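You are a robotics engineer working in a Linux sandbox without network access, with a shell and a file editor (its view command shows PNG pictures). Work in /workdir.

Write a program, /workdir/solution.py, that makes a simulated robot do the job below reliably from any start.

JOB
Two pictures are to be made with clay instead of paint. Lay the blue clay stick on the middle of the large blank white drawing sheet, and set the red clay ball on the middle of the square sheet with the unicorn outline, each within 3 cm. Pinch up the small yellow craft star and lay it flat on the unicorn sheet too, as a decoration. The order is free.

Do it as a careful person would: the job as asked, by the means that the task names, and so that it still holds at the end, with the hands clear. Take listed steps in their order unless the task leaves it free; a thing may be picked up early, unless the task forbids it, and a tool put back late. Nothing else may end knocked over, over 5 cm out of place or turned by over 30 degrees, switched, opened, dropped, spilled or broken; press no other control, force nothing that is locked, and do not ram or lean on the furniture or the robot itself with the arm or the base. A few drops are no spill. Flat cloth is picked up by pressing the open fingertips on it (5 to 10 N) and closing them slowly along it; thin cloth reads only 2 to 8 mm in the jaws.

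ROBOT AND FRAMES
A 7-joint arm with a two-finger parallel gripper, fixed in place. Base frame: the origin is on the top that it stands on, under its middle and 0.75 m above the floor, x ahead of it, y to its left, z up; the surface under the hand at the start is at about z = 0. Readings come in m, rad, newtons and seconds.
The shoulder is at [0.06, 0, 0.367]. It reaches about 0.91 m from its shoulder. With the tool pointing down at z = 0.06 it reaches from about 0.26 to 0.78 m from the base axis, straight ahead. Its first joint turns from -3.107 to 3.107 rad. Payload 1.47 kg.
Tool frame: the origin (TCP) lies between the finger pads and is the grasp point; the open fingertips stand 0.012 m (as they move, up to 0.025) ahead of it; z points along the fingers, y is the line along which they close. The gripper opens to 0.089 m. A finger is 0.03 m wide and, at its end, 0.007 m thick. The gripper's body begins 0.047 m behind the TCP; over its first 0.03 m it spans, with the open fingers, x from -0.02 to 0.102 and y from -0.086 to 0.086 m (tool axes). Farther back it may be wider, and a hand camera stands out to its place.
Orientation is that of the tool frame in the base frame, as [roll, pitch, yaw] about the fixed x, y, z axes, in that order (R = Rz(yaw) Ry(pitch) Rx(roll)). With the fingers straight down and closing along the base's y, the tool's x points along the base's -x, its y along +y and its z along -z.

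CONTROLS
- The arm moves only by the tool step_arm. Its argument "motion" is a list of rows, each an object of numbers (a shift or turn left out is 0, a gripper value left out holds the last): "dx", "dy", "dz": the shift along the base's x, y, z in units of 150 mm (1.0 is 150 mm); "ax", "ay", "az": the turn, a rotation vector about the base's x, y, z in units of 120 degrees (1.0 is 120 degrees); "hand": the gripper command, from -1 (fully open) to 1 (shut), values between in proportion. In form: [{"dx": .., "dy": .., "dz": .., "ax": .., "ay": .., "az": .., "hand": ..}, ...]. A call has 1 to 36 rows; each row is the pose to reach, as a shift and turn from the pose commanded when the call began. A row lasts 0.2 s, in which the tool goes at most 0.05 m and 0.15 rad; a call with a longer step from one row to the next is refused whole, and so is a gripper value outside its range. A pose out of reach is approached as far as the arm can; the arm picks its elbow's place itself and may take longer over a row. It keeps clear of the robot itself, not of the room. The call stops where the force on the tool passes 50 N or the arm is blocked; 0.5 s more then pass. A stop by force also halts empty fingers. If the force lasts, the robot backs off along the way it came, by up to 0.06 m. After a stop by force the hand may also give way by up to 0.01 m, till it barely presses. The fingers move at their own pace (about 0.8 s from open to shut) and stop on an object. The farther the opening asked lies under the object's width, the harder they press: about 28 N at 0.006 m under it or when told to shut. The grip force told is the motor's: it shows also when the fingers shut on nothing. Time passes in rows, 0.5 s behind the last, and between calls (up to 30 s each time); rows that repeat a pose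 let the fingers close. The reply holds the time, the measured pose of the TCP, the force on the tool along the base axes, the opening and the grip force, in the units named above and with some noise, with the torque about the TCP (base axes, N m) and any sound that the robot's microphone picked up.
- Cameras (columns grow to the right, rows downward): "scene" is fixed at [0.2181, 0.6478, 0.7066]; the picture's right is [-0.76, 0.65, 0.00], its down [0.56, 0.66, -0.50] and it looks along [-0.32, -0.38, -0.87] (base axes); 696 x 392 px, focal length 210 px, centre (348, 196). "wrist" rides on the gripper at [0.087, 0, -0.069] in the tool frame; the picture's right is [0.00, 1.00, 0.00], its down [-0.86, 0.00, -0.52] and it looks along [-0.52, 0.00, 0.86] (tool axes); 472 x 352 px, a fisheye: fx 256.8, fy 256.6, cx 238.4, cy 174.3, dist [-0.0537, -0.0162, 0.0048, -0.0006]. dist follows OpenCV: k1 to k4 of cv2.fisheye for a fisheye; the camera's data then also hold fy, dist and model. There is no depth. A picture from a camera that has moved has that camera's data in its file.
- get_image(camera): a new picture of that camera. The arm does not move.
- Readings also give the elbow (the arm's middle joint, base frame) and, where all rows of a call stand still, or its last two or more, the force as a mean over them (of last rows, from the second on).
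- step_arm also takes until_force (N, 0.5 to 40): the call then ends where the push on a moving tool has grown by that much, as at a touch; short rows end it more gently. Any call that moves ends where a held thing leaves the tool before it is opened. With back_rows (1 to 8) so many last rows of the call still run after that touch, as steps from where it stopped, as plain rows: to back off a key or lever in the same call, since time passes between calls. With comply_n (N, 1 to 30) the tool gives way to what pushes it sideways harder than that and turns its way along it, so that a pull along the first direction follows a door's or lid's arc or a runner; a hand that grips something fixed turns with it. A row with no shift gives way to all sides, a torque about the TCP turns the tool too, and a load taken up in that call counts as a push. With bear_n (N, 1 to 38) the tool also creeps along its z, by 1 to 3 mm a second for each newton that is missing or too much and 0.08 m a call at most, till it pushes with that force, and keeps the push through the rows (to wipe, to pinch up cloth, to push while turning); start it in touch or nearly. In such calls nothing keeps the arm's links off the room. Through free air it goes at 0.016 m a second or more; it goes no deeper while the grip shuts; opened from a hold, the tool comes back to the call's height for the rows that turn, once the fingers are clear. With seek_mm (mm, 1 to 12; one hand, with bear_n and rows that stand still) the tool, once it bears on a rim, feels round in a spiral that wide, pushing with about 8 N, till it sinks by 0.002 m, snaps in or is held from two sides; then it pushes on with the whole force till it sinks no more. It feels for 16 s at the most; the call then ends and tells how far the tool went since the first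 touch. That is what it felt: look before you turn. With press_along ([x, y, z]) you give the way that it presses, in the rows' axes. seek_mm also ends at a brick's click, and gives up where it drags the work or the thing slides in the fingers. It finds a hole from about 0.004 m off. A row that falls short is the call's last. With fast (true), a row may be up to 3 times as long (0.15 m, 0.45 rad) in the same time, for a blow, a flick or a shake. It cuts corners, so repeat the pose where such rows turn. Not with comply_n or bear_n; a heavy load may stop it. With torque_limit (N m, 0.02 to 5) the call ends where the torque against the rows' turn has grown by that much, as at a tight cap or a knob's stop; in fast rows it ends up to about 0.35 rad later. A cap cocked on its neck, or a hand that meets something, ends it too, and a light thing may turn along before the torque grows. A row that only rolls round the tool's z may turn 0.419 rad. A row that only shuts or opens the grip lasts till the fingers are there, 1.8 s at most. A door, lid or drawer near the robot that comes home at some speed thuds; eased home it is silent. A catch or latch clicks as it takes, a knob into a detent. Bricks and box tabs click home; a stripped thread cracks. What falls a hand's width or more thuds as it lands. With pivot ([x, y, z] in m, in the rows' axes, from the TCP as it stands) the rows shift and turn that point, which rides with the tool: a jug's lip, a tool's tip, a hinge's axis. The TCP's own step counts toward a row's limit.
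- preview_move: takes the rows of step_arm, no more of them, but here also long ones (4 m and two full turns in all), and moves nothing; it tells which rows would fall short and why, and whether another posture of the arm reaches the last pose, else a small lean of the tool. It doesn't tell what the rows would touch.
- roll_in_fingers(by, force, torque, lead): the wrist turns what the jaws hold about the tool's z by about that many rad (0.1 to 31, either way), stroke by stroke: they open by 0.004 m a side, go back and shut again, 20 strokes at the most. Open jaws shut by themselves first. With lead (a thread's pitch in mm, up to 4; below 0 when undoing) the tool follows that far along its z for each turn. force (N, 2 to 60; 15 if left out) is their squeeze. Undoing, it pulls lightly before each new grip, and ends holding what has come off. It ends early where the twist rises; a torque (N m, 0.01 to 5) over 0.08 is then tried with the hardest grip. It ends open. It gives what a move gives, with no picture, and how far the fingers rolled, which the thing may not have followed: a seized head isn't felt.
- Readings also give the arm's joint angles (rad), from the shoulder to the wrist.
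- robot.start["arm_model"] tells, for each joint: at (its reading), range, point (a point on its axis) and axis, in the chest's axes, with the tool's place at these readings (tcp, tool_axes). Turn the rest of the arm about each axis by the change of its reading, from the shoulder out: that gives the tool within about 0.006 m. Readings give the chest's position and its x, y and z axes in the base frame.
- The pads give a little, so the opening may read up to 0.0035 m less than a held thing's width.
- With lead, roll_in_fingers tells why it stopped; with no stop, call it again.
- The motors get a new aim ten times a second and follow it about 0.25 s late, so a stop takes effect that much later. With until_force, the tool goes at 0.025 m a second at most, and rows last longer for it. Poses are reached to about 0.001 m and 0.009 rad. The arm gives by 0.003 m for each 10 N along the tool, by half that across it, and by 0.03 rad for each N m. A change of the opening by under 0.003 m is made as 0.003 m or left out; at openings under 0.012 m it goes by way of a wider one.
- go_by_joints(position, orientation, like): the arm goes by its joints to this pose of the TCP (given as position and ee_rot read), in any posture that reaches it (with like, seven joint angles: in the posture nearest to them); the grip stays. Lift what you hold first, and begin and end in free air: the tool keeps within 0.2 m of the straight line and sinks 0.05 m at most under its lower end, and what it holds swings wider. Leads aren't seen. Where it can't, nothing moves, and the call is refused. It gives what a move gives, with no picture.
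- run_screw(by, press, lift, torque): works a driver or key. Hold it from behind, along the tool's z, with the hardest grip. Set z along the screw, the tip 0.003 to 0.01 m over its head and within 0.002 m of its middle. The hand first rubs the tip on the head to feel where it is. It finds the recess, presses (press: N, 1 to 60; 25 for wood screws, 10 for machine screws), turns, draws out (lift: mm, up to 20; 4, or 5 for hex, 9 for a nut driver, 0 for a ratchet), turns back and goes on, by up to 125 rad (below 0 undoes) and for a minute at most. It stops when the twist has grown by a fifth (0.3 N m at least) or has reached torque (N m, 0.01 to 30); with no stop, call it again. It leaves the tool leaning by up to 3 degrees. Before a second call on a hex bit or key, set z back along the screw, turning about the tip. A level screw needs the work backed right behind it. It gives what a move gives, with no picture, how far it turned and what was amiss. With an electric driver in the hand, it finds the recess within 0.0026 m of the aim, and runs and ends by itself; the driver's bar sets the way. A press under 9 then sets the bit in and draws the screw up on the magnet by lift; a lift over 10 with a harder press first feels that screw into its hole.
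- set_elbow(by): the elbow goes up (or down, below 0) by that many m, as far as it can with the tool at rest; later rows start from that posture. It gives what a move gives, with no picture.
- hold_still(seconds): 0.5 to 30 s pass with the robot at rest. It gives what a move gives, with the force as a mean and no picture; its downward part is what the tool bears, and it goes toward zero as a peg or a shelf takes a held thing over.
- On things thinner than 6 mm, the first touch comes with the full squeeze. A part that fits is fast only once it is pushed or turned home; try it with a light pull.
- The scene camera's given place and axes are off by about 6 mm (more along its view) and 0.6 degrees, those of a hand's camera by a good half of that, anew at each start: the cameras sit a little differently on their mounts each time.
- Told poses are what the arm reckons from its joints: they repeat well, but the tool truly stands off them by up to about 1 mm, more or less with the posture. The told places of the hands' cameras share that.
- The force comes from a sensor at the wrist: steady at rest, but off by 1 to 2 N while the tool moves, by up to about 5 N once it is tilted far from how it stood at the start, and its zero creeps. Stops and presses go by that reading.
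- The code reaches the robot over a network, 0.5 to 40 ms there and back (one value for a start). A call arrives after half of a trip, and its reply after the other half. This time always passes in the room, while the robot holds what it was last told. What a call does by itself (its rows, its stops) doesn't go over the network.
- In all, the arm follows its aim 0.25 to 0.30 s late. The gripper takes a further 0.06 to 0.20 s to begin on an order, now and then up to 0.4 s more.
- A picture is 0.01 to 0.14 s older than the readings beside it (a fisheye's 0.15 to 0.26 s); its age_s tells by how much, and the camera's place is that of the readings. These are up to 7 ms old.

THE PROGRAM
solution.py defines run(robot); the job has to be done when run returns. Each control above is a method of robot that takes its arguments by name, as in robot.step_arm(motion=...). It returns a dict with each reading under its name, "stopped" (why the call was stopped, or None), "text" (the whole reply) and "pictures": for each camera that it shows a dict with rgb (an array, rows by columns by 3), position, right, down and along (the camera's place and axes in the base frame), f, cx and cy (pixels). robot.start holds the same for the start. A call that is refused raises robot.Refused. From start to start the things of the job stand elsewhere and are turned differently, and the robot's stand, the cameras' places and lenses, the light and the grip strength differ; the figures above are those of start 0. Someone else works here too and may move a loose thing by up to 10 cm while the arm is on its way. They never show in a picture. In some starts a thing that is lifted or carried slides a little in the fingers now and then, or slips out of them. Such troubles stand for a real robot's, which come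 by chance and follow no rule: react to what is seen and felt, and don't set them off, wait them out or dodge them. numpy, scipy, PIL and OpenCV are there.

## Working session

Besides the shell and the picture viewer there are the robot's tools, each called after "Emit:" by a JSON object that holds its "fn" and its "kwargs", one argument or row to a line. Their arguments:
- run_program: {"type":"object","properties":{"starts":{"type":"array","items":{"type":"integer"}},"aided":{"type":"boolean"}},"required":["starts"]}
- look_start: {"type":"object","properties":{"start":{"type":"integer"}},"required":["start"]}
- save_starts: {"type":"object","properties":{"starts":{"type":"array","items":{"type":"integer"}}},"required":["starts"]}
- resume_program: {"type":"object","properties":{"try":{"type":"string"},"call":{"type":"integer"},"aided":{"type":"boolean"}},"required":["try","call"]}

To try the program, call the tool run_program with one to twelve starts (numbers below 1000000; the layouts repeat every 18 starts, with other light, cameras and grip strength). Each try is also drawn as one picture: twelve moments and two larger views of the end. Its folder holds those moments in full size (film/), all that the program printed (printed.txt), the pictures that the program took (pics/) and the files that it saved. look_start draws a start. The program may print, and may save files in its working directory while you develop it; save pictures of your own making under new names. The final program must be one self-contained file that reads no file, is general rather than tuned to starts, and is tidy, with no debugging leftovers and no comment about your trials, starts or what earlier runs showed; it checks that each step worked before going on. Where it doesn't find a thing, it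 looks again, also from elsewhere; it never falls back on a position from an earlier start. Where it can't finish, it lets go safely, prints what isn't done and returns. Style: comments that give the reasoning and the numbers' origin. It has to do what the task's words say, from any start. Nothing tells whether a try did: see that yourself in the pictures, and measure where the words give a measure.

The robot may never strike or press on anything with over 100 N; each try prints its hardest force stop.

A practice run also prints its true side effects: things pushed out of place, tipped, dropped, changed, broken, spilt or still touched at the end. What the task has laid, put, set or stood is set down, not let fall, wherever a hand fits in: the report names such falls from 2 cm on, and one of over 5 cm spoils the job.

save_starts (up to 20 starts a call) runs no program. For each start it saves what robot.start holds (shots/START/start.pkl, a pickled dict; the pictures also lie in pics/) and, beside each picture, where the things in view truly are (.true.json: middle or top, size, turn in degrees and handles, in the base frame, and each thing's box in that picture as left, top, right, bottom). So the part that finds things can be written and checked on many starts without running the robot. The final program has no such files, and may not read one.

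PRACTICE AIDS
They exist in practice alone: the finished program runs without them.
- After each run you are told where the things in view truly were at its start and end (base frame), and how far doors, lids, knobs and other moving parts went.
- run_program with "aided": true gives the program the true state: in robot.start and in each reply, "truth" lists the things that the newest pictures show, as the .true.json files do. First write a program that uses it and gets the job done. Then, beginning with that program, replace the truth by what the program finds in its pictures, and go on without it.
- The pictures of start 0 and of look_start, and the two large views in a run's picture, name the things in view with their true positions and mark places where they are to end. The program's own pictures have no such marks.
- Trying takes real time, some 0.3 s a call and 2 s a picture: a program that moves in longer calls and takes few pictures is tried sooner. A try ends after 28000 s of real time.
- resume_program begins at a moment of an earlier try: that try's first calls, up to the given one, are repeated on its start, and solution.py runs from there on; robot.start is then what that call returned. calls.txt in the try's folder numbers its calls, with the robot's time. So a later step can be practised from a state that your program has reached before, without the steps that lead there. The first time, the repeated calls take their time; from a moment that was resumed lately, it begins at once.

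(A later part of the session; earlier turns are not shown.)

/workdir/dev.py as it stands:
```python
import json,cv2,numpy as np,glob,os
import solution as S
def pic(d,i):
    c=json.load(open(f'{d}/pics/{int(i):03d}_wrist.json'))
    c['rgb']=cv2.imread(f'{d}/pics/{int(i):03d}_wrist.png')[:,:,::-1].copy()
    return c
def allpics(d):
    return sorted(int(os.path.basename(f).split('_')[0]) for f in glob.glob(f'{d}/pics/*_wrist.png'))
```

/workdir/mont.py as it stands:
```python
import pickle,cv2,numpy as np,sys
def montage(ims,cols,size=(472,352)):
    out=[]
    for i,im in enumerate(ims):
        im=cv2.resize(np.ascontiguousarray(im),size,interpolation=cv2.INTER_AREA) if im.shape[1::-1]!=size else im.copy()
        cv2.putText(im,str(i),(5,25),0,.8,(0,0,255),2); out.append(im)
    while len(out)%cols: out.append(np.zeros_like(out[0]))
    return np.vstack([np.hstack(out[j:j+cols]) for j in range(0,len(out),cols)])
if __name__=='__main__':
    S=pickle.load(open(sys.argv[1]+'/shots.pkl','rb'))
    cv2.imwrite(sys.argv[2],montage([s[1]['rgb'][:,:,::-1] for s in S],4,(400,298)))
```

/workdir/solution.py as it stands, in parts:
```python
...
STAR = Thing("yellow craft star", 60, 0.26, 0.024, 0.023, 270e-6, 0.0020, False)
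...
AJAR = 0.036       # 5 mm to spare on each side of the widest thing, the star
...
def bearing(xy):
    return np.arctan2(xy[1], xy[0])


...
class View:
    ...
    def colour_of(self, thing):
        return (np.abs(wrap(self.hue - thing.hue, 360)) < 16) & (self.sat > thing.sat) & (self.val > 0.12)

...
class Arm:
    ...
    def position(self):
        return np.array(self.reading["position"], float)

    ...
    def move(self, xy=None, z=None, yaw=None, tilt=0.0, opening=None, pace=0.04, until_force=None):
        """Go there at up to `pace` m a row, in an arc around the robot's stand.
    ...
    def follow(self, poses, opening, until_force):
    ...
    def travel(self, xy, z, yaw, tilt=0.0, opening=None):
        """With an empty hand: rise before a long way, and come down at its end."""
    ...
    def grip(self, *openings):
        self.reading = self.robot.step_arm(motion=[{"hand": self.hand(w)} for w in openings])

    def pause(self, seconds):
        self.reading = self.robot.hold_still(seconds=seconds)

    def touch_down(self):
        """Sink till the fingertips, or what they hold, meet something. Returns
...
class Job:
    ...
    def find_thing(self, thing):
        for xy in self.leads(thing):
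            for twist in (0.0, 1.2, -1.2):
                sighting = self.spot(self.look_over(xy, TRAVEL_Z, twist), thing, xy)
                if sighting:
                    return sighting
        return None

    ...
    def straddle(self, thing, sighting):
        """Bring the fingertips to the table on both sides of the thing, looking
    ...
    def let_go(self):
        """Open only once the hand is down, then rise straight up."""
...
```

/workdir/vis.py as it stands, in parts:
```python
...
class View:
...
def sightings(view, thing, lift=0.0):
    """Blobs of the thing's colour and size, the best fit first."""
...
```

```bash
cd /workdir && head -40 runs/010_start9/printed.txt | cut -c1-260; grep -n -v "step_arm$\|get_image$" runs/010_start9/calls.txt | head -40
```

```text
DEBUG sheet drawing sheet 2 [0.064 0.548] [0.78 0.28 0.52 0.84] 2.36 0.94 False
DEBUG down blue clay stick [0.2468 0.4332 0.0247] [array([ 0.001 , -0.0009])]
DEBUG grip 0.0204 0.0189 0.0197 1.7
DEBUG carry True None 0.0197 2.4 [0.859, 0.576, 0.271, 2.203, -0.372, 0.407, 0.559]
DEBUG carry True None 0.0197 2.0 [1.211, 0.761, 0.363, 1.878, -0.454, 0.59, 0.595]
DEBUG set [0.0646 0.5475 0.0264] [0.0, 0.0, 0.8] 2.5 stopped in row 11: the force on the tool changed by as much as was asked; the commanded pose now lies on the row's line, as far along as the tool got
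DEBUG sheet unicorn sheet 2 [0.332 0.276] [0.77 0.95 0.97 0.99] 3.12 1.04 True
DEBUG down yellow craft star [0.3672 0.0821 0.0247] [array([0.0011, 0.0011])]
DEBUG star 0.0245 18.3 [-0.8, -0.1, 3.8]
DEBUG carry True None 0.0245 17.5 [0.201, 0.29, 0.035, 2.761, -0.106, 0.091, 0.038]
DEBUG carry False stopped in row 7: the held thing left the tool; the commanded pose is now the measured one 0.0204 0.0 [0.541, 0.347, 0.08, 2.641, -0.201, 0.161, 0.166]
The yellow craft star slipped out; looking for it.
DEBUG down yellow craft star [0.3548 0.1731 0.0257] [array([0.0001, 0.0008])]
DEBUG star 0.0204 0.7 [0.1, -1.1, 4.2]
No hold on the yellow craft star; trying again.
DEBUG down yellow craft star [0.351  0.1726 0.0255] [array([0.0022, 0.0004])]
DEBUG star 0.0175 0.0 [0.3, -0.4, 4.0]
No hold on the yellow craft star; trying again.
The yellow craft star is not where the hand went; looking again.
The yellow craft star is not where the hand went; looking again.
The yellow craft star is not where the hand went; looking again.
DEBUG down red clay ball [0.4753 0.2064 0.0249] [array([0.0004, 0.0005])]
DEBUG grip 0.0183 0.0183 0.018 1.0
DEBUG grip 0.0183 0.0173 0.0175 2.0
DEBUG carry True None 0.0175 1.7 [1.194, 0.702, -0.675, 2.183, 0.881, 0.552, -0.569]
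DEBUG carry True None 0.0175 2.2 [1.515, 0.517, -0.586, 2.457, 0.86, 0.367, -0.531]
DEBUG set [0.3323 0.2766 0.0264] [-0.2, 0.1, 0.4] 1.4 stopped in row 11: the force on the tool changed by as much as was asked; the commanded pose now lies on the row's line, as far along as the tool got
DEBUG sheet drawing sheet 2 [0.064 0.548] [0.67 0.24 0.51 0.85] 2.18 0.85 False
DEBUG sheet unicorn sheet 2 [0.324 0.266] [0.74 0.99 0.86 0.9 ] 3.01 1.19 True
The yellow craft star was not found.
DEBUG sheet drawing sheet 2 [0.066 0.546] [0.64 0.46 0.5  0.79] 2.32 0.93 False
DEBUG sheet unicorn sheet 2 [0.352 0.248] [0.54 0.74 0.77 0.33] 1.49 0.15 True
DEBUG sheet unicorn sheet 3 [0.352 0.248] [0.55 0.74 0.81 0.33] 1.63 0.2 True
DEBUG sheet unicorn sheet 4 [0.354 0.248] [0.7  0.76 0.85 0.34] 1.85 0.34 True
The yellow craft star is not where the hand went; looking again.
DEBUG down yellow craft star [ 0.4095 -0.0235  0.0257] [array([0.002 , 0.0003])]
DEBUG star 0.018 0.6 [-0.5, 0.4, 3.8]
No hold on the yellow craft star; trying again.
DEBUG down yellow craft star [ 0.411  -0.0267  0.0257] [array([0.0068, 0.0008])]
DEBUG star 0.0235 0.0 [0.3, 0.1, 0.3]
2:2 4.8 s go_by_joints
32:32 47.0 s hold_still
177:177 241.2 s hold_still
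180:180 245.5 s hold_still
227:227 354.1 s go_by_joints
291:291 494.4 s go_by_joints
364:364 613.2 s go_by_joints
380:380 637.5 s go_by_joints
```

View /workdir/runs/010_start9/film.png

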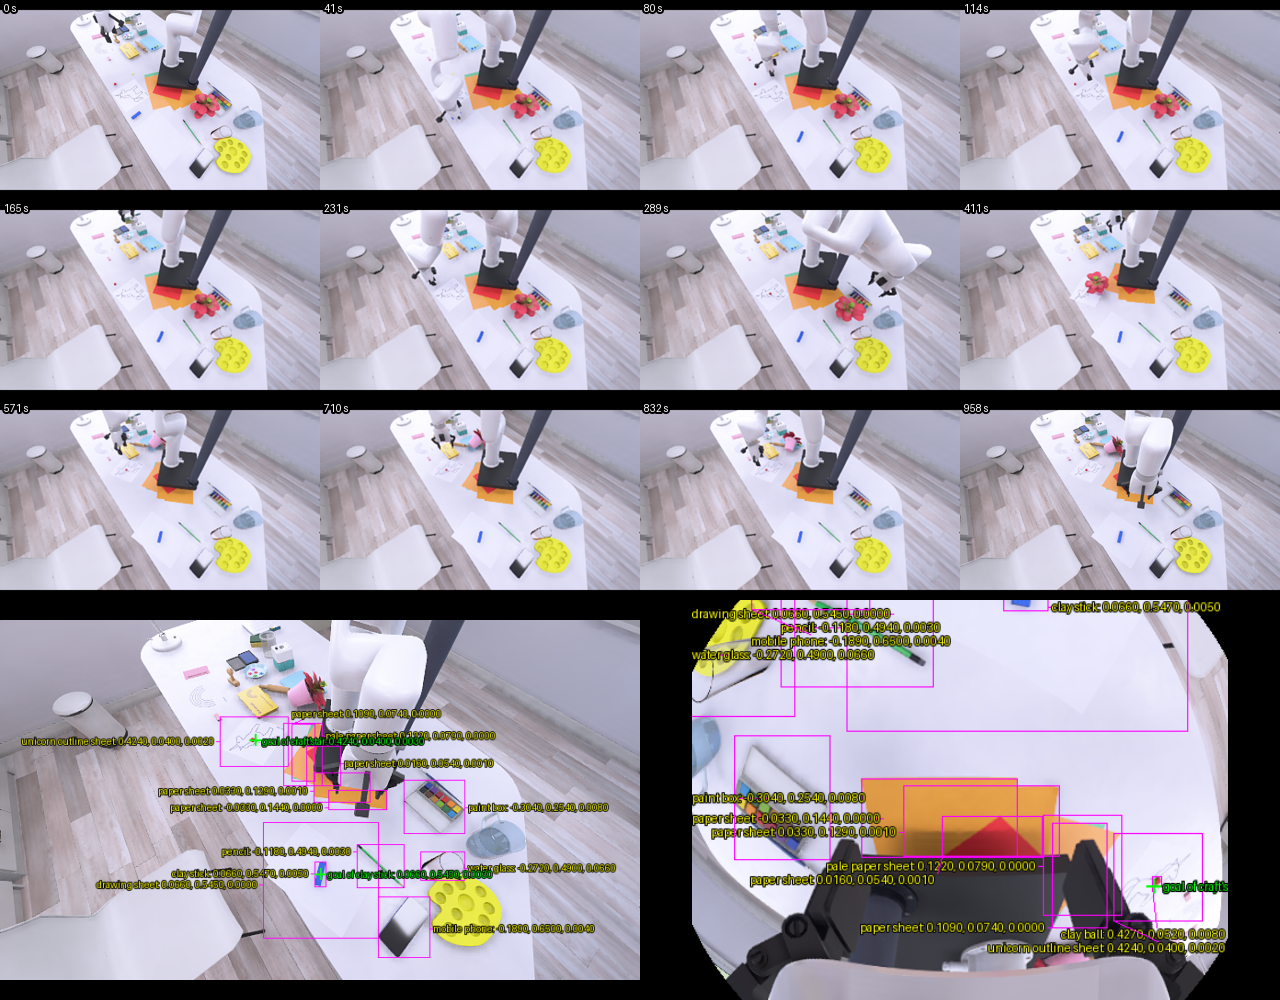

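```bash
cd /workdir && cat > t10.py <<'E'
import sys
from dev import *
from mont import montage
d=sys.argv[1]; a,b=int(sys.argv[2]),int(sys.argv[3])
ims=[]
for i in allpics(d):
    if not a<=i<=b: continue
    c=pic(d,i); v=S.View(c,np.zeros(3))
    m=v.colour_of(S.STAR)&v.inside
    n,lab,st,ce=cv2.connectedComponentsWithStats(m.astype(np.uint8))
    ks=[k for k in range(1,n) if 30<st[k,4]<3000]
    if not ks: continue
    k=min(ks,key=lambda k:np.hypot(ce[k,0]-238,ce[k,1]-190))
    u,w=map(int,ce[k]); u=min(max(u,45),426); w=min(max(w,45),306)
    im=cv2.resize(c['rgb'][w-45:w+45,u-45:u+45,::-1],(300,300),interpolation=cv2.INTER_CUBIC)
    cv2.putText(im,f"{i} z{c['position'][2]-0.069:.3f} n{len(v.sightings(S.STAR,True))}",(40,25),0,.6,(0,0,0),2)
    ims.append(im)
cv2.imwrite(sys.argv[4],montage(ims[:20],5,(300,300)))
E
python3 t10.py runs/010_start9 44 110 viz/a.png; python3 t10.py runs/010_start5 44 125 viz/b.png
```

```text
(no output)
```

View /workdir/viz/a.png

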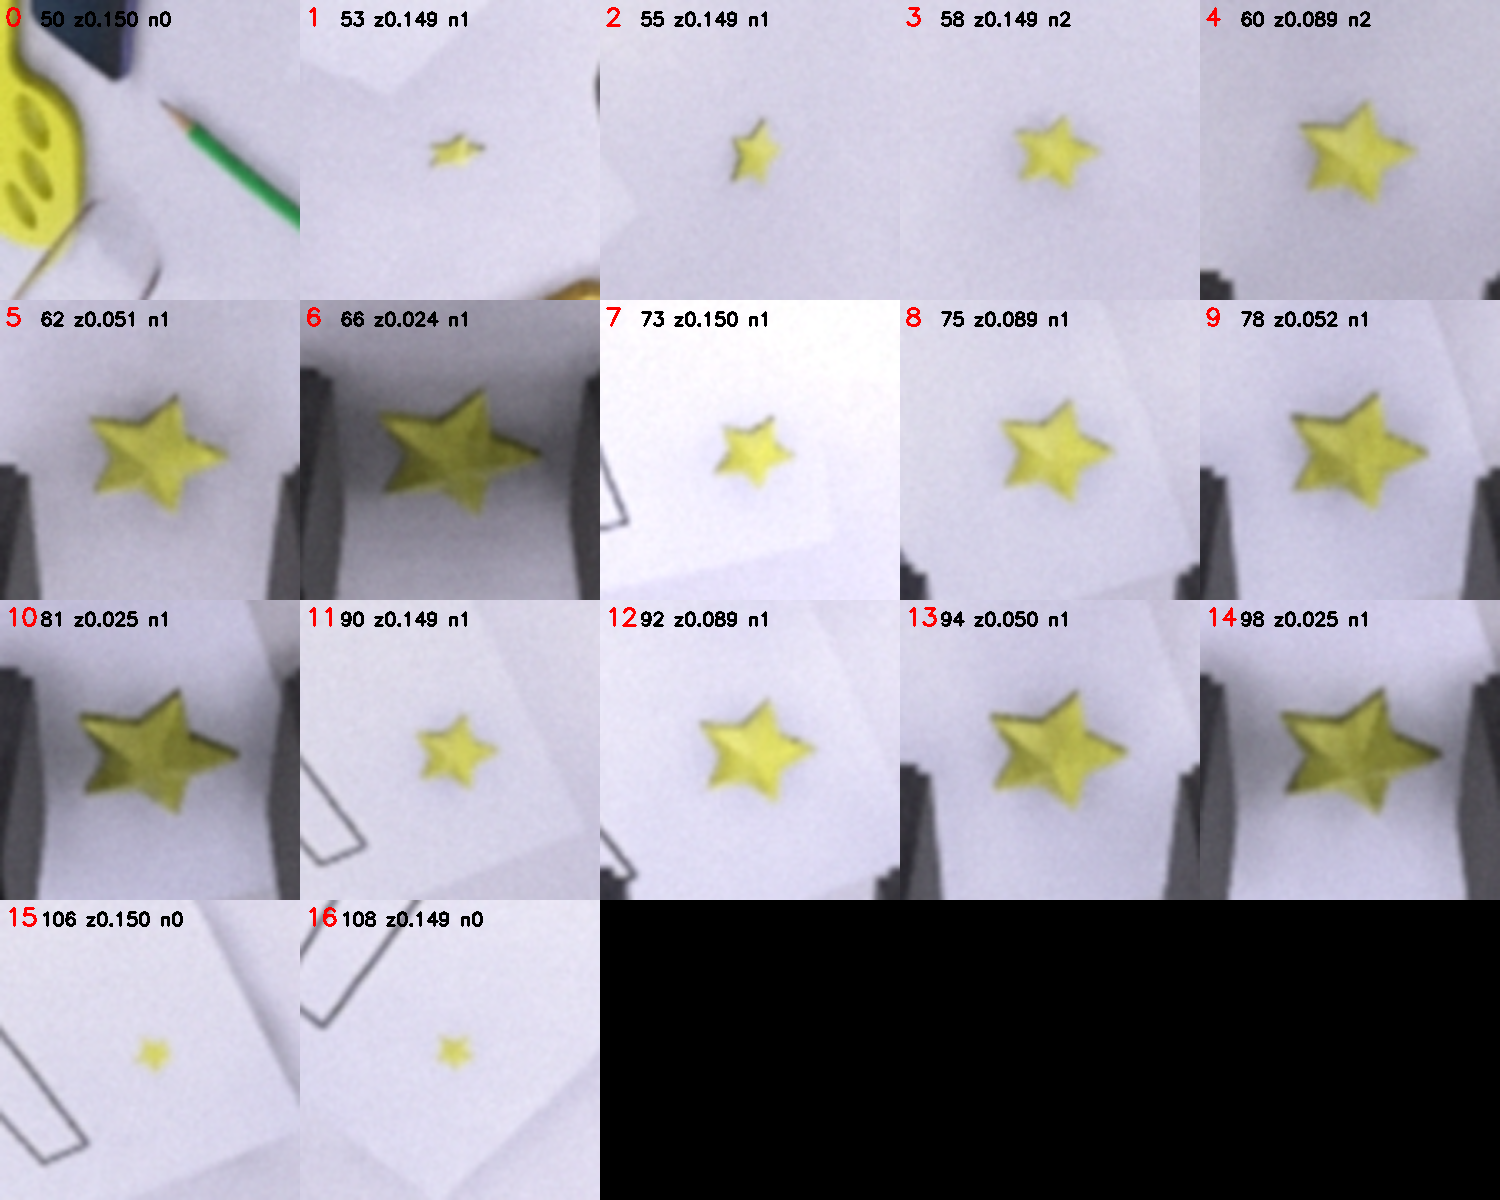

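View /workdir/viz/b.png

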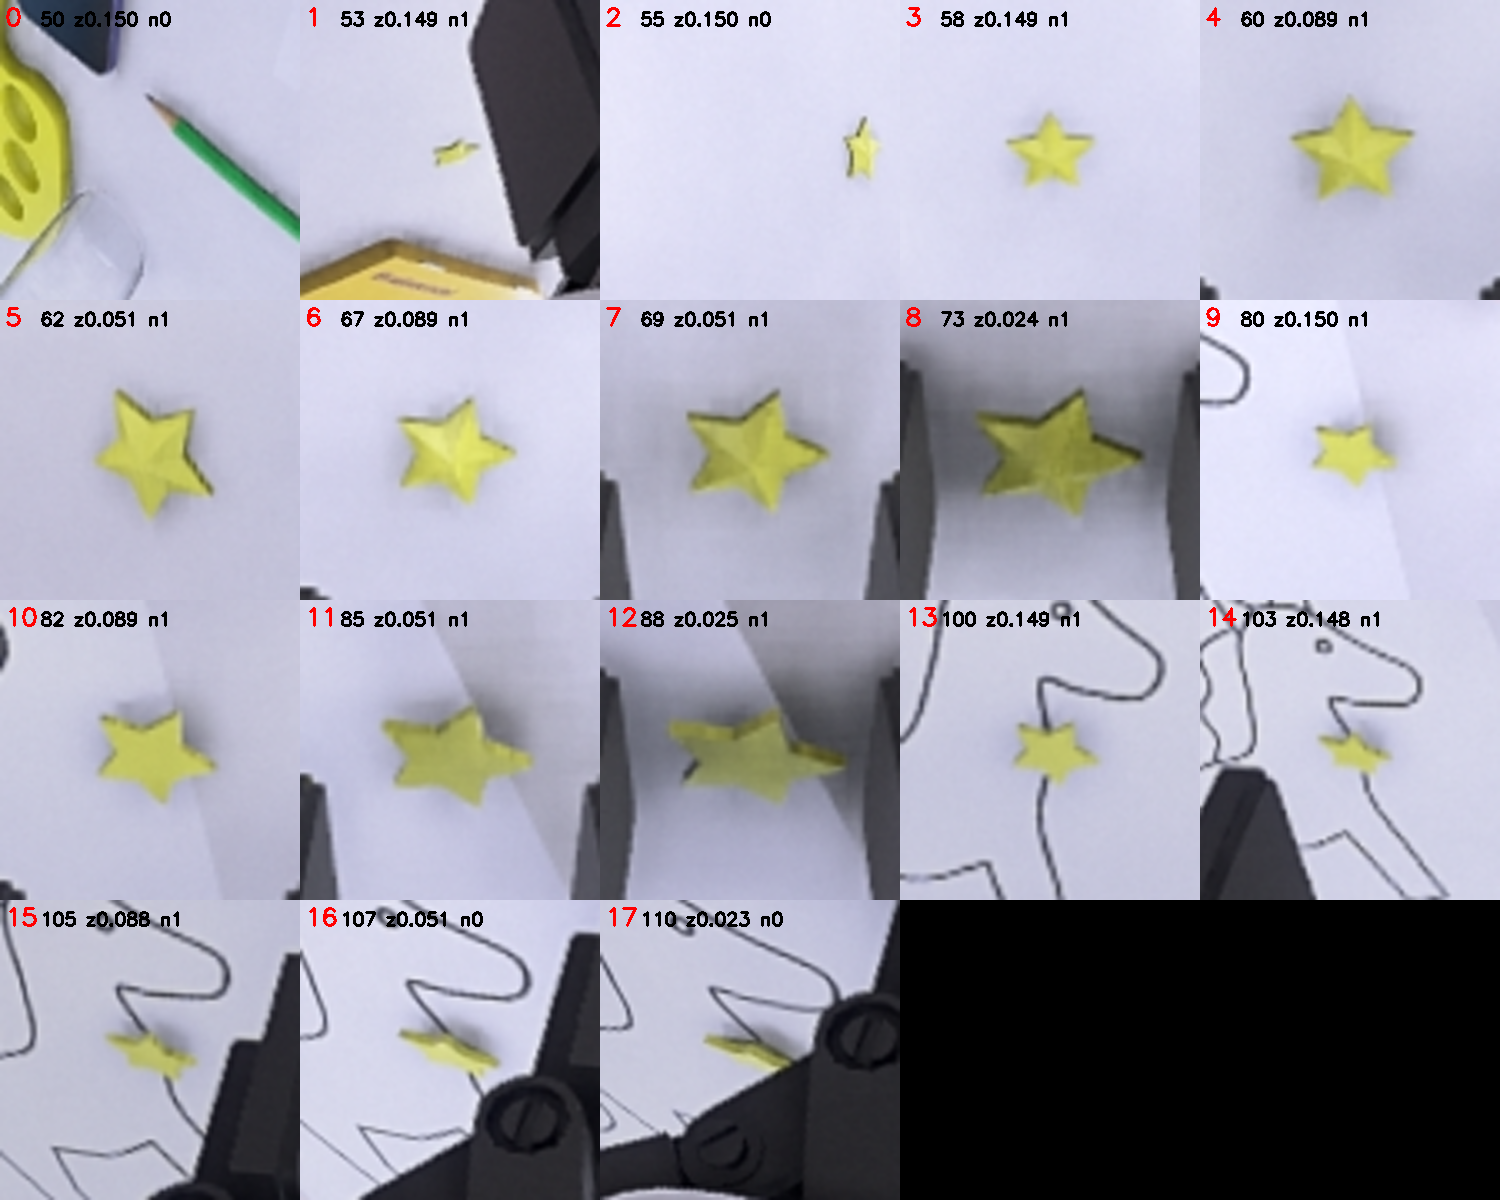

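```bash
cd /workdir && cp solution.py main.py && python3 - <<'E'
import pickle,numpy as np
s=pickle.load(open('shots/5/start.pkl','rb'))
m=s['arm_model']
print(type(m))
if isinstance(m,dict):
    for k,v in m.items():
        if isinstance(v,list) and isinstance(v[0],dict):
            for j in v: print(j)
        else: print(k,v)
E
sed -n 66,82p runs/010_start9/calls.txt; echo; sed -n 74,82p runs/010_start5/calls.txt; cat shots/5/pics/*wrist.true.json 2>/dev/null | python3 -c "
import json,sys
d=json.load(sys.stdin)
for t in (d if isinstance(d,list) else d.get('things',d)):
    if 'star' in str(t): print(t)
"; ls shots/5 shots/5/pics
```

```text
<class 'dict'>
at [-1.6804, -0.92014, 1.25454, 2.26806, 0.88157, 1.37026, 2.29773]
range [[-3.05433, 3.05433], [-2.02458, 2.05949], [-3.05433, 3.05433], [-0.05236, 3.15905], [-3.05433, 3.05433], [-1.65806, 3.10669], [-3.05433, 3.05433]]
point [[0.06, 0.0, 0.0], [0.06, 0.0, 0.0], [0.0855, 0.2317, 0.1775], [0.134, 0.2164, 0.1905], [0.4087, -0.0014, 0.1706], [0.4087, -0.0014, 0.1706], [0.4593, -0.0581, 0.0736]]
axis [[0.0, 0.0, 1.0], [0.994, -0.1093, 0.0], [0.087, 0.7909, 0.6057], [0.3721, 0.5382, -0.7562], [0.6526, -0.7311, -0.1992], [0.746, 0.6659, 0.0001], [0.0, 0.0001, -1.0]]
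slides [False, False, False, False, False, False, False]
tcp [0.4593, -0.0581, -0.0762]
tool_axes [[-1.0, -0.0018, 0.0], [-0.0018, 1.0, 0.0001], [0.0, 0.0001, -1.0]]
66 93.3 s step_arm
67 93.3 s get_image
68 95.4 s step_arm
69 96.4 s step_arm
70 97.3 s step_arm
71 98.5 s step_arm
72 100.2 s step_arm
73 101.5 s step_arm
74 101.5 s get_image
75 102.9 s step_arm
76 103.0 s get_image
77 104.1 s step_arm
78 104.1 s get_image
79 105.1 s step_arm
80 107.4 s step_arm
81 107.4 s get_image
82 108.8 s step_arm

74 102.5 s step_arm
75 104.1 s step_arm
76 105.4 s step_arm
77 108.1 s step_arm
78 109.1 s step_arm
79 110.1 s step_arm
80 111.2 s step_arm
81 113.0 s step_arm
82 114.4 s step_arm
{'name': 'craft star', 'centre': [0.46, 0.09, 0.003], 'size': [0.026, 0.024, 0.006], 'yaw': 104.0, 'tilt': 0, 'foot_top_z': [0.0, 0.006], 'box': [329, 91, 346, 108]}
{'name': 'craft star', 'centre': [0.541, -0.304, 0.007], 'size': [0.026, 0.024, 0.006], 'yaw': 29.0, 'tilt': 0, 'foot_top_z': [0.004, 0.01], 'box': [92, 144, 104, 156]}
{'name': 'craft star', 'centre': [0.516, -0.328, 0.007], 'size': [0.026, 0.024, 0.006], 'yaw': 66.0, 'tilt': 0, 'foot_top_z': [0.004, 0.01], 'box': [78, 129, 91, 144]}
shots/5:
pics
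start.pkl

shots/5/pics:
000_scene.json
000_scene.png
000_scene.true.json
000_wrist.json
000_wrist.png
000_wrist.true.json
```

```bash
cd /workdir && cat > exp_a.py <<'E'


def truth(job):
    r = job.robot.get_image(camera="wrist")
    out = []
    for t in r["truth"]:
        if t["name"] in ("craft star", "unicorn outline sheet") and t["centre"][1] > -0.1:
            out.append((t["name"][:7], t["centre"], t.get("tilt"), t.get("yaw"), t.get("foot_top_z")))
    return out


def run(robot):
    job = Job(robot); arm = job.arm
    job.last_seen[STAR] = arm.position[:2]
    for rise in (0.0010, 0.0012, 0.0008, 0.0014, 0.0016, 0.0006, 0.0018):
        s = job.find_thing(STAR)
        s = job.straddle(STAR, s)
        if s is None:
            print("no straddle"); continue
        z0, aim0 = arm.position[2], arm.aim[2]
        arm.pause(0.5); f0 = arm.reading["force"][2]
        arm.move(z=z0 + rise)
        arm.pause(0.5); f1 = arm.reading["force"][2]; z1 = arm.position[2]
        arm.grip(0.029, 0.022)
        arm.pause(0.5); f2 = arm.reading["force"][2]
        w, g = arm.reading["grip_width"], arm.reading["grip_force"]
        arm.move(z=0.04, pace=0.01); arm.pause(0.5)
        print(f"rise {rise} z0 {z0:.4f} z1 {z1:.4f} f {f0} {f1} {f2} air {arm.reading['force'][2]} w {w} g {g} -> {arm.reading['grip_width']} {arm.reading['grip_force']}")
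        print("   up", truth(job))
        job.let_go()
        print("   after", truth(job))
E
cat main.py exp_a.py | grep -v 'print("DEBUG' > solution.py
```

```text
(no output)
```

Emit:
{"fn": "resume_program", "kwargs": {
  "try": "runs/010_start9",
  "call": 72,
  "aided": true
}}

```text
start 9: the program ran to its end; ended at 247 s after 135 calls; force stops 1, the hardest at 50 N; side effects: none; picture: runs/011_start9/film.png
truly, at the start (base frame, m): clay stick middle [0.247, 0.431, 0.005]; drawing sheet middle [0.064, 0.545, 0.0], its own corners [[0.111, 0.369, 0.0], [0.245, 0.531, 0.0], [0.016, 0.72, 0.0], [-0.118, 0.558, 0.0]], 100% lying open; clay ball middle [0.473, 0.206, 0.008]; unicorn outline sheet middle [0.332, 0.276, 0.0], its own corners [[0.184, 0.268, 0.001], [0.34, 0.128, 0.0], [0.481, 0.284, 0.0], [0.324, 0.424, 0.0]], 100% lying open; craft star middle [0.364, 0.083, 0.003], turned -127.0 degrees; eraser middle [0.622, -0.056, 0.006], turned -45.0 degrees; pencil tin lid middle [0.468, -0.183, 0.017], turned to -0.0 degrees (shut 0.0, open 115.0); pencil tin middle [0.47, -0.18, 0.008], turned -45.0 degrees; small rolling pin middle [0.369, -0.253, 0.015], turned -42.0 degrees; clay ball middle [0.255, -0.239, 0.012]; rubber stamp middle [0.629, -0.304, 0.039], turned -35.0 degrees; clay ball middle [0.231, -0.26, 0.013]; rainbow outline sheet middle [0.76, -0.173, 0.0], its own corners [[0.612, -0.168, 0.0], [0.755, -0.321, 0.0], [0.909, -0.178, 0.0], [0.765, -0.025, 0.0]], 100% lying open
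truly, at the end (base frame, m): clay stick middle [0.064, 0.547, 0.005]; drawing sheet middle [0.064, 0.545, 0.0], its own corners [[0.112, 0.369, 0.0], [0.245, 0.531, 0.0], [0.016, 0.72, 0.0], [-0.117, 0.558, 0.0]], 100% lying open; clay ball middle [0.473, 0.206, 0.008]; unicorn outline sheet middle [0.316, 0.253, 0.001], its own corners [[0.173, 0.214, 0.0], [0.356, 0.111, 0.0], [0.459, 0.292, 0.004], [0.277, 0.397, 0.0]], 100% lying open; artificial succulent middle [-0.171, 0.345, 0.087], turned -45.0 degrees; water glass middle [-0.272, 0.49, 0.066], turned -45.0 degrees; pencil middle [-0.131, 0.488, 0.003], turned 130.0 degrees; paint box middle [-0.304, 0.254, 0.008], turned -43.0 degrees; mobile phone middle [-0.189, 0.65, 0.004], turned 52.0 degrees; water jug middle [-0.441, 0.365, 0.065], turned 85.0 degrees; paper sheet middle [-0.053, 0.152, 0.0], its own corners [[-0.048, -0.03, 0.0], [0.12, 0.096, 0.001], [-0.058, 0.334, 0.0], [-0.226, 0.208, 0.0]], 100% lying open; paper sheet middle [0.009, 0.18, 0.001], its own corners [[0.022, -0.002, 0.0], [0.184, 0.131, 0.001], [-0.004, 0.359, 0.008], [-0.166, 0.228, 0.001]], 100% lying open; paint palette middle [-0.356, 0.582, 0.006], turned -45.0 degrees; art brush middle [-0.329, 0.152, 0.005], turned -43.0 degrees; pale paper sheet middle [0.106, 0.194, 0.001], its own corners [[0.064, 0.017, 0.001], [0.259, 0.096, 0.001], [0.147, 0.371, 0.0], [-0.047, 0.292, 0.0]], 100% lying open; paper sheet middle [0.041, 0.11, 0.001], its own corners [[-0.089, -0.018, 0.0], [0.118, -0.055, 0.0], [0.17, 0.237, 0.001], [-0.037, 0.274, 0.001]], 100% lying open
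truly, parts that move: pencil tin lid turns from 0 (shut) to 115 (open) degrees: -0 at the start, -0 to -0 on the way, -0 at the end; sharpener switch slides from 0 (shut) to 12 (open) mm: 0 at the start, 0 to 0 on the way, 0 at the end; shavings drawer slides from 0 (shut) to 45 (open) mm: 0 at the start, 0 to 0 on the way, 0 at the end
rise 0.001 z0 0.0257 z1 0.0265 f 1.0 0.8 3.5 air 0.1 w 0.0221 g 0.6 -> 0.0216 0.1
   up [('unicorn', [0.325, 0.257, 0.001], None, None, None), ('craft s', [0.346, 0.175, 0.006], 14, -141.0, [-0.001, 0.012])]
   after [('unicorn', [0.324, 0.255, 0.001], None, None, None), ('craft s', [0.354, 0.178, 0.007], 12, -167.0, [0.001, 0.013])]
rise 0.0012 z0 0.0256 z1 0.0267 f 1.2 0.1 0.4 air 0.2 w 0.0221 g 0.2 -> 0.0221 0.1
   up [('unicorn', [0.326, 0.259, 0.001], None, None, None), ('craft s', [0.352, 0.173, 0.005], 5, -159.0, [0.0, 0.009])]
   after [('unicorn', [0.316, 0.253, 0.001], None, None, None)]
no straddle
no straddle
no straddle
no straddle
no straddle
```

```bash
cd /workdir && cat > exp_lib.py <<'E'


def truth(job):
    r = job.robot.get_image(camera="wrist")
    out = []
    for t in r["truth"]:
        if t["name"] in ("craft star", "unicorn outline sheet") and t["centre"][1] > -0.1:
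            out.append((t["name"][:7], t["centre"]) + ((t.get("tilt"), t.get("yaw"), t.get("foot_top_z")) if "star" in t["name"] else ()))
    return out


def say(job, what):
    r = job.arm.reading
    print(what, r["position"], "F", r["force"], "w", r["grip_width"], r["grip_force"], (r["stopped"] or "")[:50], truth(job))
E
cat > exp_a.py <<'E'


def run(robot):
    job = Job(robot); arm = job.arm
    job.last_seen[STAR] = arm.position[:2]
    say(job, "begin")
    s = job.find_thing(STAR)
    say(job, "found")
    s = job.straddle(STAR, s)
    say(job, "down")
    arm.move(z=arm.position[2] + 0.0012)
    say(job, "risen")
    for w in (0.032, 0.028, 0.0235):
        arm.grip(w)
        say(job, f"grip {w}")
    arm.move(z=0.04, pace=0.01)
    say(job, "up")
    arm.touch_down()
    say(job, "touch")
E
cat main.py exp_lib.py exp_a.py | grep -v 'print("DEBUG' > solution.py; cat runs/011_start9/calls.txt | sed -n 70,112p | tr '\n' ';'
```

```text
70 97.3 s step_arm;71 98.5 s step_arm;72 100.2 s step_arm;73 101.5 s step_arm;74 101.5 s get_image;75 103.0 s step_arm;76 103.0 s get_image;77 104.2 s step_arm;78 104.2 s get_image;79 105.2 s step_arm;80 107.5 s step_arm;81 107.5 s get_image;82 108.5 s hold_still;83 109.5 s step_arm;84 110.5 s hold_still;85 111.7 s step_arm;86 112.8 s hold_still;87 113.9 s step_arm;88 114.9 s hold_still;89 114.9 s get_image;90 116.7 s step_arm;91 117.7 s step_arm;92 118.7 s step_arm;93 119.8 s step_arm;94 121.5 s step_arm;95 121.5 s get_image;96 122.9 s step_arm;97 122.9 s get_image;98 124.3 s step_arm;99 124.3 s get_image;100 125.9 s step_arm;101 125.9 s get_image;102 126.9 s step_arm;103 129.2 s step_arm;104 129.2 s get_image;105 130.3 s hold_still;106 131.2 s step_arm;107 132.2 s hold_still;108 134.4 s step_arm;109 135.4 s hold_still;110 136.6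 s step_arm;111 137.6 s hold_still;112 137.6 s get_image;
```

Emit:
{"fn": "resume_program", "kwargs": {
  "try": "runs/010_start9",
  "call": 72,
  "aided": true
}}

```text
start 9: the program ran to its end; ended at 115 s after 24 calls; force stops 0; side effects: star yellow is still touched; unicorn sheet is still touched; picture: runs/012_start9/film.png
truly, at the start (base frame, m): clay stick middle [0.247, 0.431, 0.005]; drawing sheet middle [0.064, 0.545, 0.0], its own corners [[0.111, 0.369, 0.0], [0.245, 0.531, 0.0], [0.016, 0.72, 0.0], [-0.118, 0.558, 0.0]], 100% lying open; clay ball middle [0.473, 0.206, 0.008]; unicorn outline sheet middle [0.332, 0.276, 0.0], its own corners [[0.184, 0.268, 0.001], [0.34, 0.128, 0.0], [0.481, 0.284, 0.0], [0.324, 0.424, 0.0]], 100% lying open; craft star middle [0.364, 0.083, 0.003], turned -127.0 degrees; eraser middle [0.622, -0.056, 0.006], turned -45.0 degrees; pencil tin lid middle [0.468, -0.183, 0.017], turned to -0.0 degrees (shut 0.0, open 115.0); pencil tin middle [0.47, -0.18, 0.008], turned -45.0 degrees; small rolling pin middle [0.369, -0.253, 0.015], turned -42.0 degrees; clay ball middle [0.255, -0.239, 0.012]; rubber stamp middle [0.629, -0.304, 0.039], turned -35.0 degrees; clay ball middle [0.231, -0.26, 0.013]; rainbow outline sheet middle [0.76, -0.173, 0.0], its own corners [[0.612, -0.168, 0.0], [0.755, -0.321, 0.0], [0.909, -0.178, 0.0], [0.765, -0.025, 0.0]], 100% lying open
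truly, at the end (base frame, m): clay stick middle [0.064, 0.547, 0.005]; drawing sheet middle [0.064, 0.545, 0.0], its own corners [[0.112, 0.369, 0.0], [0.245, 0.531, 0.0], [0.016, 0.72, 0.0], [-0.117, 0.558, 0.0]], 100% lying open; clay ball middle [0.473, 0.206, 0.008]; unicorn outline sheet middle [0.324, 0.269, 0.0], its own corners [[0.177, 0.249, 0.0], [0.344, 0.122, 0.0], [0.471, 0.289, 0.0], [0.304, 0.416, 0.0]], 100% lying open; craft star middle [0.349, 0.172, 0.003], turned -113.0 degrees; paper sheet middle [0.111, 0.167, 0.0], its own corners [[0.079, -0.012, 0.0], [0.269, 0.076, 0.0], [0.143, 0.346, 0.0], [-0.047, 0.257, 0.0]], 100% lying open; pale paper sheet middle [0.105, 0.198, 0.0], its own corners [[0.07, 0.019, 0.001], [0.262, 0.105, 0.001], [0.141, 0.376, 0.0], [-0.051, 0.291, 0.0]], 100% lying open; paper sheet middle [0.041, 0.11, 0.001], its own corners [[-0.088, -0.018, 0.0], [0.119, -0.054, 0.0], [0.169, 0.239, 0.001], [-0.037, 0.275, 0.001]], 100% lying open; paper sheet middle [0.009, 0.18, 0.001], its own corners [[0.023, -0.001, 0.0], [0.185, 0.133, 0.001], [-0.006, 0.36, 0.008], [-0.167, 0.228, 0.001]], 100% lying open; eraser middle [0.622, -0.056, 0.006], turned -45.0 degrees; pencil tin middle [0.47, -0.18, 0.008], turned -45.0 degrees; pencil tin lid middle [0.468, -0.183, 0.017], turned to -0.0 degrees (shut 0.0, open 115.0); paper sheet middle [-0.053, 0.152, 0.0], its own corners [[-0.047, -0.03, 0.0], [0.121, 0.097, 0.001], [-0.059, 0.334, 0.0], [-0.226, 0.207, 0.0]], 100% lying open; clay ball middle [0.255, -0.239, 0.012]; small rolling pin middle [0.369, -0.253, 0.015], turned -42.0 degrees
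truly, parts that move: pencil tin lid turns from 0 (shut) to 115 (open) degrees: -0 at the start, -0 to -0 on the way, -0 at the end
begin [0.3541, 0.1727, 0.0895] F [-0.1, -0.4, 0.4] w 0.0355 0.1  [('unicorn', [0.324, 0.268, 0.0]), ('craft s', [0.349, 0.171, 0.003], 0, -113.0, [0.0, 0.006])]
found [0.381, 0.1865, 0.1502] F [0.1, -0.7, 0.1] w 0.0888 0.1  [('unicorn', [0.324, 0.268, 0.0]), ('craft s', [0.349, 0.171, 0.003], 0, -113.0, [0.0, 0.006])]
down [0.3531, 0.1724, 0.0258] F [-0.4, -0.4, 1.8] w 0.0355 0.1 stopped in row 9: the force on the tool changed by [('unicorn', [0.324, 0.269, 0.0]), ('craft s', [0.349, 0.172, 0.003], 0, -113.0, [0.0, 0.006])]
risen [0.352, 0.1724, 0.0271] F [0.1, -0.4, 0.2] w 0.0355 0.0  [('unicorn', [0.324, 0.269, 0.0]), ('craft s', [0.349, 0.172, 0.003], 0, -113.0, [0.0, 0.006])]
grip 0.032 [0.352, 0.1724, 0.027] F [0.0, -0.3, 0.2] w 0.0324 0.1  [('unicorn', [0.324, 0.269, 0.0]), ('craft s', [0.349, 0.172, 0.003], 0, -113.0, [0.0, 0.006])]
grip 0.028 [0.352, 0.1724, 0.027] F [0.0, -0.2, 0.2] w 0.0283 0.1  [('unicorn', [0.324, 0.269, 0.0]), ('craft s', [0.349, 0.172, 0.003], 0, -113.0, [0.0, 0.006])]
grip 0.0235 [0.352, 0.1724, 0.027] F [0.0, -0.4, 0.3] w 0.0235 0.2  [('unicorn', [0.324, 0.269, 0.0]), ('craft s', [0.348, 0.173, 0.003], 1, -113.0, [0.0, 0.006])]
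up [0.3526, 0.1717, 0.0401] F [-0.1, -0.1, 0.1] w 0.0235 0.1  [('unicorn', [0.324, 0.269, 0.0]), ('craft s', [0.348, 0.173, 0.003], 0, -113.0, [0.0, 0.006])]
touch [0.3527, 0.1718, 0.0263] F [0.0, -1.0, 2.1] w 0.024 1.1 stopped in row 7: the force on the tool changed by [('unicorn', [0.324, 0.269, 0.0]), ('craft s', [0.349, 0.172, 0.003], 1, -113.0, [0.0, 0.006])]
```

```bash
cd /workdir && sed -n 56,76p runs/010_start7/calls.txt | tr '\n' ';'; cat > exp_a.py <<'E'


def press_profile(job, xy):
    arm = job.arm
    arm.travel(np.array(xy), 0.045, bearing(xy), opening=0.027)
    arm.touch_down()
    z0 = arm.position[2]
    out = []
    for dz in (0.0009, 0.0006, 0.0003, 0, -0.0003, -0.0006, -0.001, -0.0015, -0.002):
        arm.follow([np.array([*arm.aim[:2], z0 + dz, *arm.aim[3:]])] * 2, None, None)
        arm.pause(0.5)
        out.append((round(z0 + dz, 4), arm.position[2], arm.reading["force"][2]))
    print(xy, out)
    arm.move(z=0.06)


def run(robot):
    job = Job(robot); arm = job.arm
    say(job, "begin")
    press_profile(job, (0.47, 0.17))
    press_profile(job, (0.31, 0.37))
    press_profile(job, (0.335, 0.29))
    job.last_seen[STAR] = np.array([0.369, 0.312])
    for rise in (0.0007, 0.0005, 0.0003, 0.0):
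        s = job.find_thing(STAR)
        s = s and job.straddle(STAR, s)
        if s is None:
            print("no straddle"); continue
        say(job, f"--- rise {rise} down")
        arm.move(z=arm.position[2] + rise)
        for w in (0.032, 0.028, 0.023):
            arm.grip(w)
            say(job, f"grip {w}")
        arm.move(z=0.035, pace=0.01)
        say(job, "up")
        if arm.reading["grip_force"] > 3:
            job.let_go()
        else:
            arm.grip(AJAR)
E
cat main.py exp_lib.py exp_a.py | grep -v 'print("DEBUG' > solution.py
```

```text
56 91.7 s step_arm;57 96.1 s step_arm;58 98.8 s step_arm;59 99.8 s step_arm;60 100.8 s step_arm;61 101.8 s step_arm;62 103.6 s step_arm;63 105.0 s step_arm;64 105.0 s get_image;65 106.8 s step_arm;66 106.9 s get_image;67 108.3 s step_arm;68 108.3 s get_image;69 109.6 s step_arm;70 109.6 s get_image;71 110.6 s step_arm;72 113.0 s step_arm;73 113.1 s get_image;74 114.1 s step_arm;75 115.3 s step_arm;76 116.8 s step_arm;
```

Emit:
{"fn": "resume_program", "kwargs": {
  "try": "runs/010_start7",
  "call": 62,
  "aided": true
}}

```text
start 7: the program ran to its end; ended at 254 s after 151 calls; force stops 0; side effects: none; picture: runs/013_start7/film.png
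truly, at the start (base frame, m): clay stick middle [0.247, 0.502, 0.005]; drawing sheet middle [0.064, 0.616, 0.0], its own corners [[0.112, 0.44, 0.0], [0.245, 0.602, 0.0], [0.016, 0.791, 0.0], [-0.117, 0.629, 0.0]], 100% lying open; clay ball middle [0.473, 0.276, 0.008]; unicorn outline sheet middle [0.332, 0.346, 0.0], its own corners [[0.184, 0.339, 0.001], [0.34, 0.198, 0.0], [0.481, 0.354, 0.0], [0.325, 0.495, 0.0]], 100% lying open; craft star middle [0.543, 0.045, 0.003], turned -25.0 degrees; pale paper sheet middle [0.105, 0.268, 0.0], its own corners [[0.07, 0.09, 0.001], [0.262, 0.175, 0.001], [0.141, 0.447, 0.0], [-0.051, 0.361, 0.0]], 100% lying open; paper sheet middle [0.111, 0.237, 0.0], its own corners [[0.079, 0.058, 0.0], [0.269, 0.147, 0.0], [0.143, 0.416, 0.0], [-0.047, 0.328, 0.0]], 100% lying open; paper sheet middle [0.009, 0.251, 0.001], its own corners [[0.023, 0.07, 0.0], [0.185, 0.204, 0.001], [-0.005, 0.431, 0.008], [-0.167, 0.298, 0.001]], 100% lying open; paper sheet middle [0.041, 0.181, 0.001], its own corners [[-0.088, 0.053, 0.0], [0.119, 0.017, 0.0], [0.17, 0.31, 0.001], [-0.037, 0.345, 0.001]], 100% lying open
truly, at the end (base frame, m): clay stick middle [0.063, 0.619, 0.005]; drawing sheet middle [0.064, 0.616, 0.0], its own corners [[0.112, 0.44, 0.0], [0.245, 0.603, 0.0], [0.016, 0.791, 0.0], [-0.118, 0.629, 0.0]], 100% lying open; clay ball middle [0.473, 0.276, 0.008]; unicorn outline sheet middle [0.335, 0.347, 0.0], its own corners [[0.187, 0.34, 0.001], [0.342, 0.199, 0.0], [0.484, 0.354, 0.0], [0.328, 0.495, 0.0]], 100% lying open; craft star middle [0.373, 0.311, 0.003], turned 10.0 degrees; pale paper sheet middle [0.105, 0.268, 0.0], its own corners [[0.07, 0.09, 0.001], [0.262, 0.175, 0.001], [0.141, 0.447,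 0.0], [-0.051, 0.361, 0.0]], 100% lying open; paper sheet middle [0.111, 0.237, 0.0], its own corners [[0.079, 0.058, 0.0], [0.269, 0.147, 0.0], [0.143, 0.416, 0.0], [-0.047, 0.328, 0.0]], 100% lying open; paper sheet middle [0.041, 0.181, 0.001], its own corners [[-0.088, 0.053, 0.0], [0.119, 0.017, 0.0], [0.17, 0.31, 0.001], [-0.037, 0.345, 0.001]], 100% lying open; paper sheet middle [0.009, 0.251, 0.001], its own corners [[0.023, 0.07, 0.0], [0.185, 0.204, 0.001], [-0.005, 0.431, 0.008], [-0.167, 0.298, 0.001]], 100% lying open; eraser middle [0.622, 0.014, 0.006], turned -45.0 degrees; pencil tin middle [0.47, -0.11, 0.008], turned -45.0 degrees; pencil tin lid middle [0.467, -0.112, 0.017], turned to -0.0 degrees (shut 0.0, open 115.0); paper sheet middle [-0.053, 0.223, 0.0], its own corners [[-0.047, 0.041, 0.0], [0.121, 0.168, 0.001], [-0.058, 0.405, 0.0], [-0.226, 0.278, 0.0]], 100% lying open
truly, parts that move: pencil tin lid turns from 0 (shut) to 115 (open) degrees: -0 at the start, -0 to -0 on the way, -0 at the end
unicorn', [0.333, 0.347, 0.0]), ('craft s', [0.371, 0.313, 0.003], 0, 9.0, [0.0, 0.006])]
grip 0.032 [0.3725, 0.3157, 0.0263] F [-0.5, 0.5, 1.0] w 0.0316 0.3  [('unicorn', [0.335, 0.346, 0.0]), ('craft s', [0.372, 0.311, 0.003], 0, 9.0, [0.0, 0.006])]
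grip 0.028 [0.3725, 0.3157, 0.0265] F [-0.6, 0.3, 0.8] w 0.0275 0.4  [('unicorn', [0.335, 0.346, 0.0]), ('craft s', [0.372, 0.311, 0.003], 0, 9.0, [0.0, 0.006])]
grip 0.023 [0.3727, 0.3154, 0.0264] F [-0.4, 0.1, 0.7] w 0.0241 2.3  [('unicorn', [0.335, 0.346, 0.0]), ('craft s', [0.372, 0.312, 0.003], 0, 9.0, [0.0, 0.006])]
up [0.3724, 0.3153, 0.0349] F [-0.5, 0.3, 0.0] w 0.0228 0.1  [('unicorn', [0.335, 0.346, 0.0]), ('craft s', [0.371, 0.312, 0.003], 0, 10.0, [0.0, 0.006])]
--- rise 0.0003 down [0.3731, 0.3149, 0.0256] F [-0.5, 0.3, 0.8] w 0.036 0.2 stopped in row 9: the force on the tool changed by [('unicorn', [0.335, 0.347, 0.0]), ('craft s', [0.372, 0.312, 0.003], 0, 10.0, [0.0, 0.006])]
grip 0.032 [0.3731, 0.315, 0.0259] F [-0.4, 0.6, 1.0] w 0.032 0.1  [('unicorn', [0.335, 0.347, 0.0]), ('craft s', [0.372, 0.312, 0.003], 0, 10.0, [0.0, 0.006])]
grip 0.028 [0.3731, 0.315, 0.0261] F [-0.3, 0.5, 1.0] w 0.0272 0.0  [('unicorn', [0.335, 0.347, 0.0]), ('craft s', [0.372, 0.312, 0.003], 0, 10.0, [0.0, 0.006])]
grip 0.023 [0.3731, 0.315, 0.0264] F [-0.4, 0.4, 0.7] w 0.0241 2.9  [('unicorn', [0.335, 0.347, 0.0]), ('craft s', [0.373, 0.311, 0.003], 0, 9.0, [0.0, 0.006])]
up [0.3737, 0.3142, 0.0348] F [-0.4, 0.4, -0.1] w 0.0224 0.0 stopped in row 3: the held thing left the tool; th [('unicorn', [0.335, 0.347, 0.0]), ('craft s', [0.372, 0.311, 0.003], 0, 9.0, [0.0, 0.006])]
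--- rise 0.0 down [0.375, 0.3152, 0.0258] F [-0.5, 0.3, 1.0] w 0.036 0.1 stopped in row 9: the force on the tool changed by [('unicorn', [0.335, 0.347, 0.0]), ('craft s', [0.373, 0.312, 0.003], 0, 9.0, [0.0, 0.006])]
grip 0.032 [0.3749, 0.3151, 0.0261] F [-0.4, 0.6, 1.0] w 0.032 0.0  [('unicorn', [0.335, 0.347, 0.0]), ('craft s', [0.373, 0.312, 0.003], 0, 9.0, [0.0, 0.006])]
grip 0.028 [0.375, 0.3152, 0.0263] F [-0.4, 0.5, 1.0] w 0.0279 0.3  [('unicorn', [0.335, 0.347, 0.0]), ('craft s', [0.373, 0.312, 0.003], 0, 9.0, [0.0, 0.006])]
grip 0.023 [0.375, 0.3154, 0.0264] F [-0.4, 0.2, 3.3] w 0.0241 3.4  [('unicorn', [0.335, 0.347, 0.0]), ('craft s', [0.373, 0.311, 0.003], 0, 10.0, [0.0, 0.006])]
up [0.3747, 0.3149, 0.0348] F [-0.4, 0.4, 0.2] w 0.0241 3.0  [('unicorn', [0.335, 0.347, 0.0]), ('craft s', [0.373, 0.311, 0.012], 0, 10.0, [0.009, 0.015])]
```

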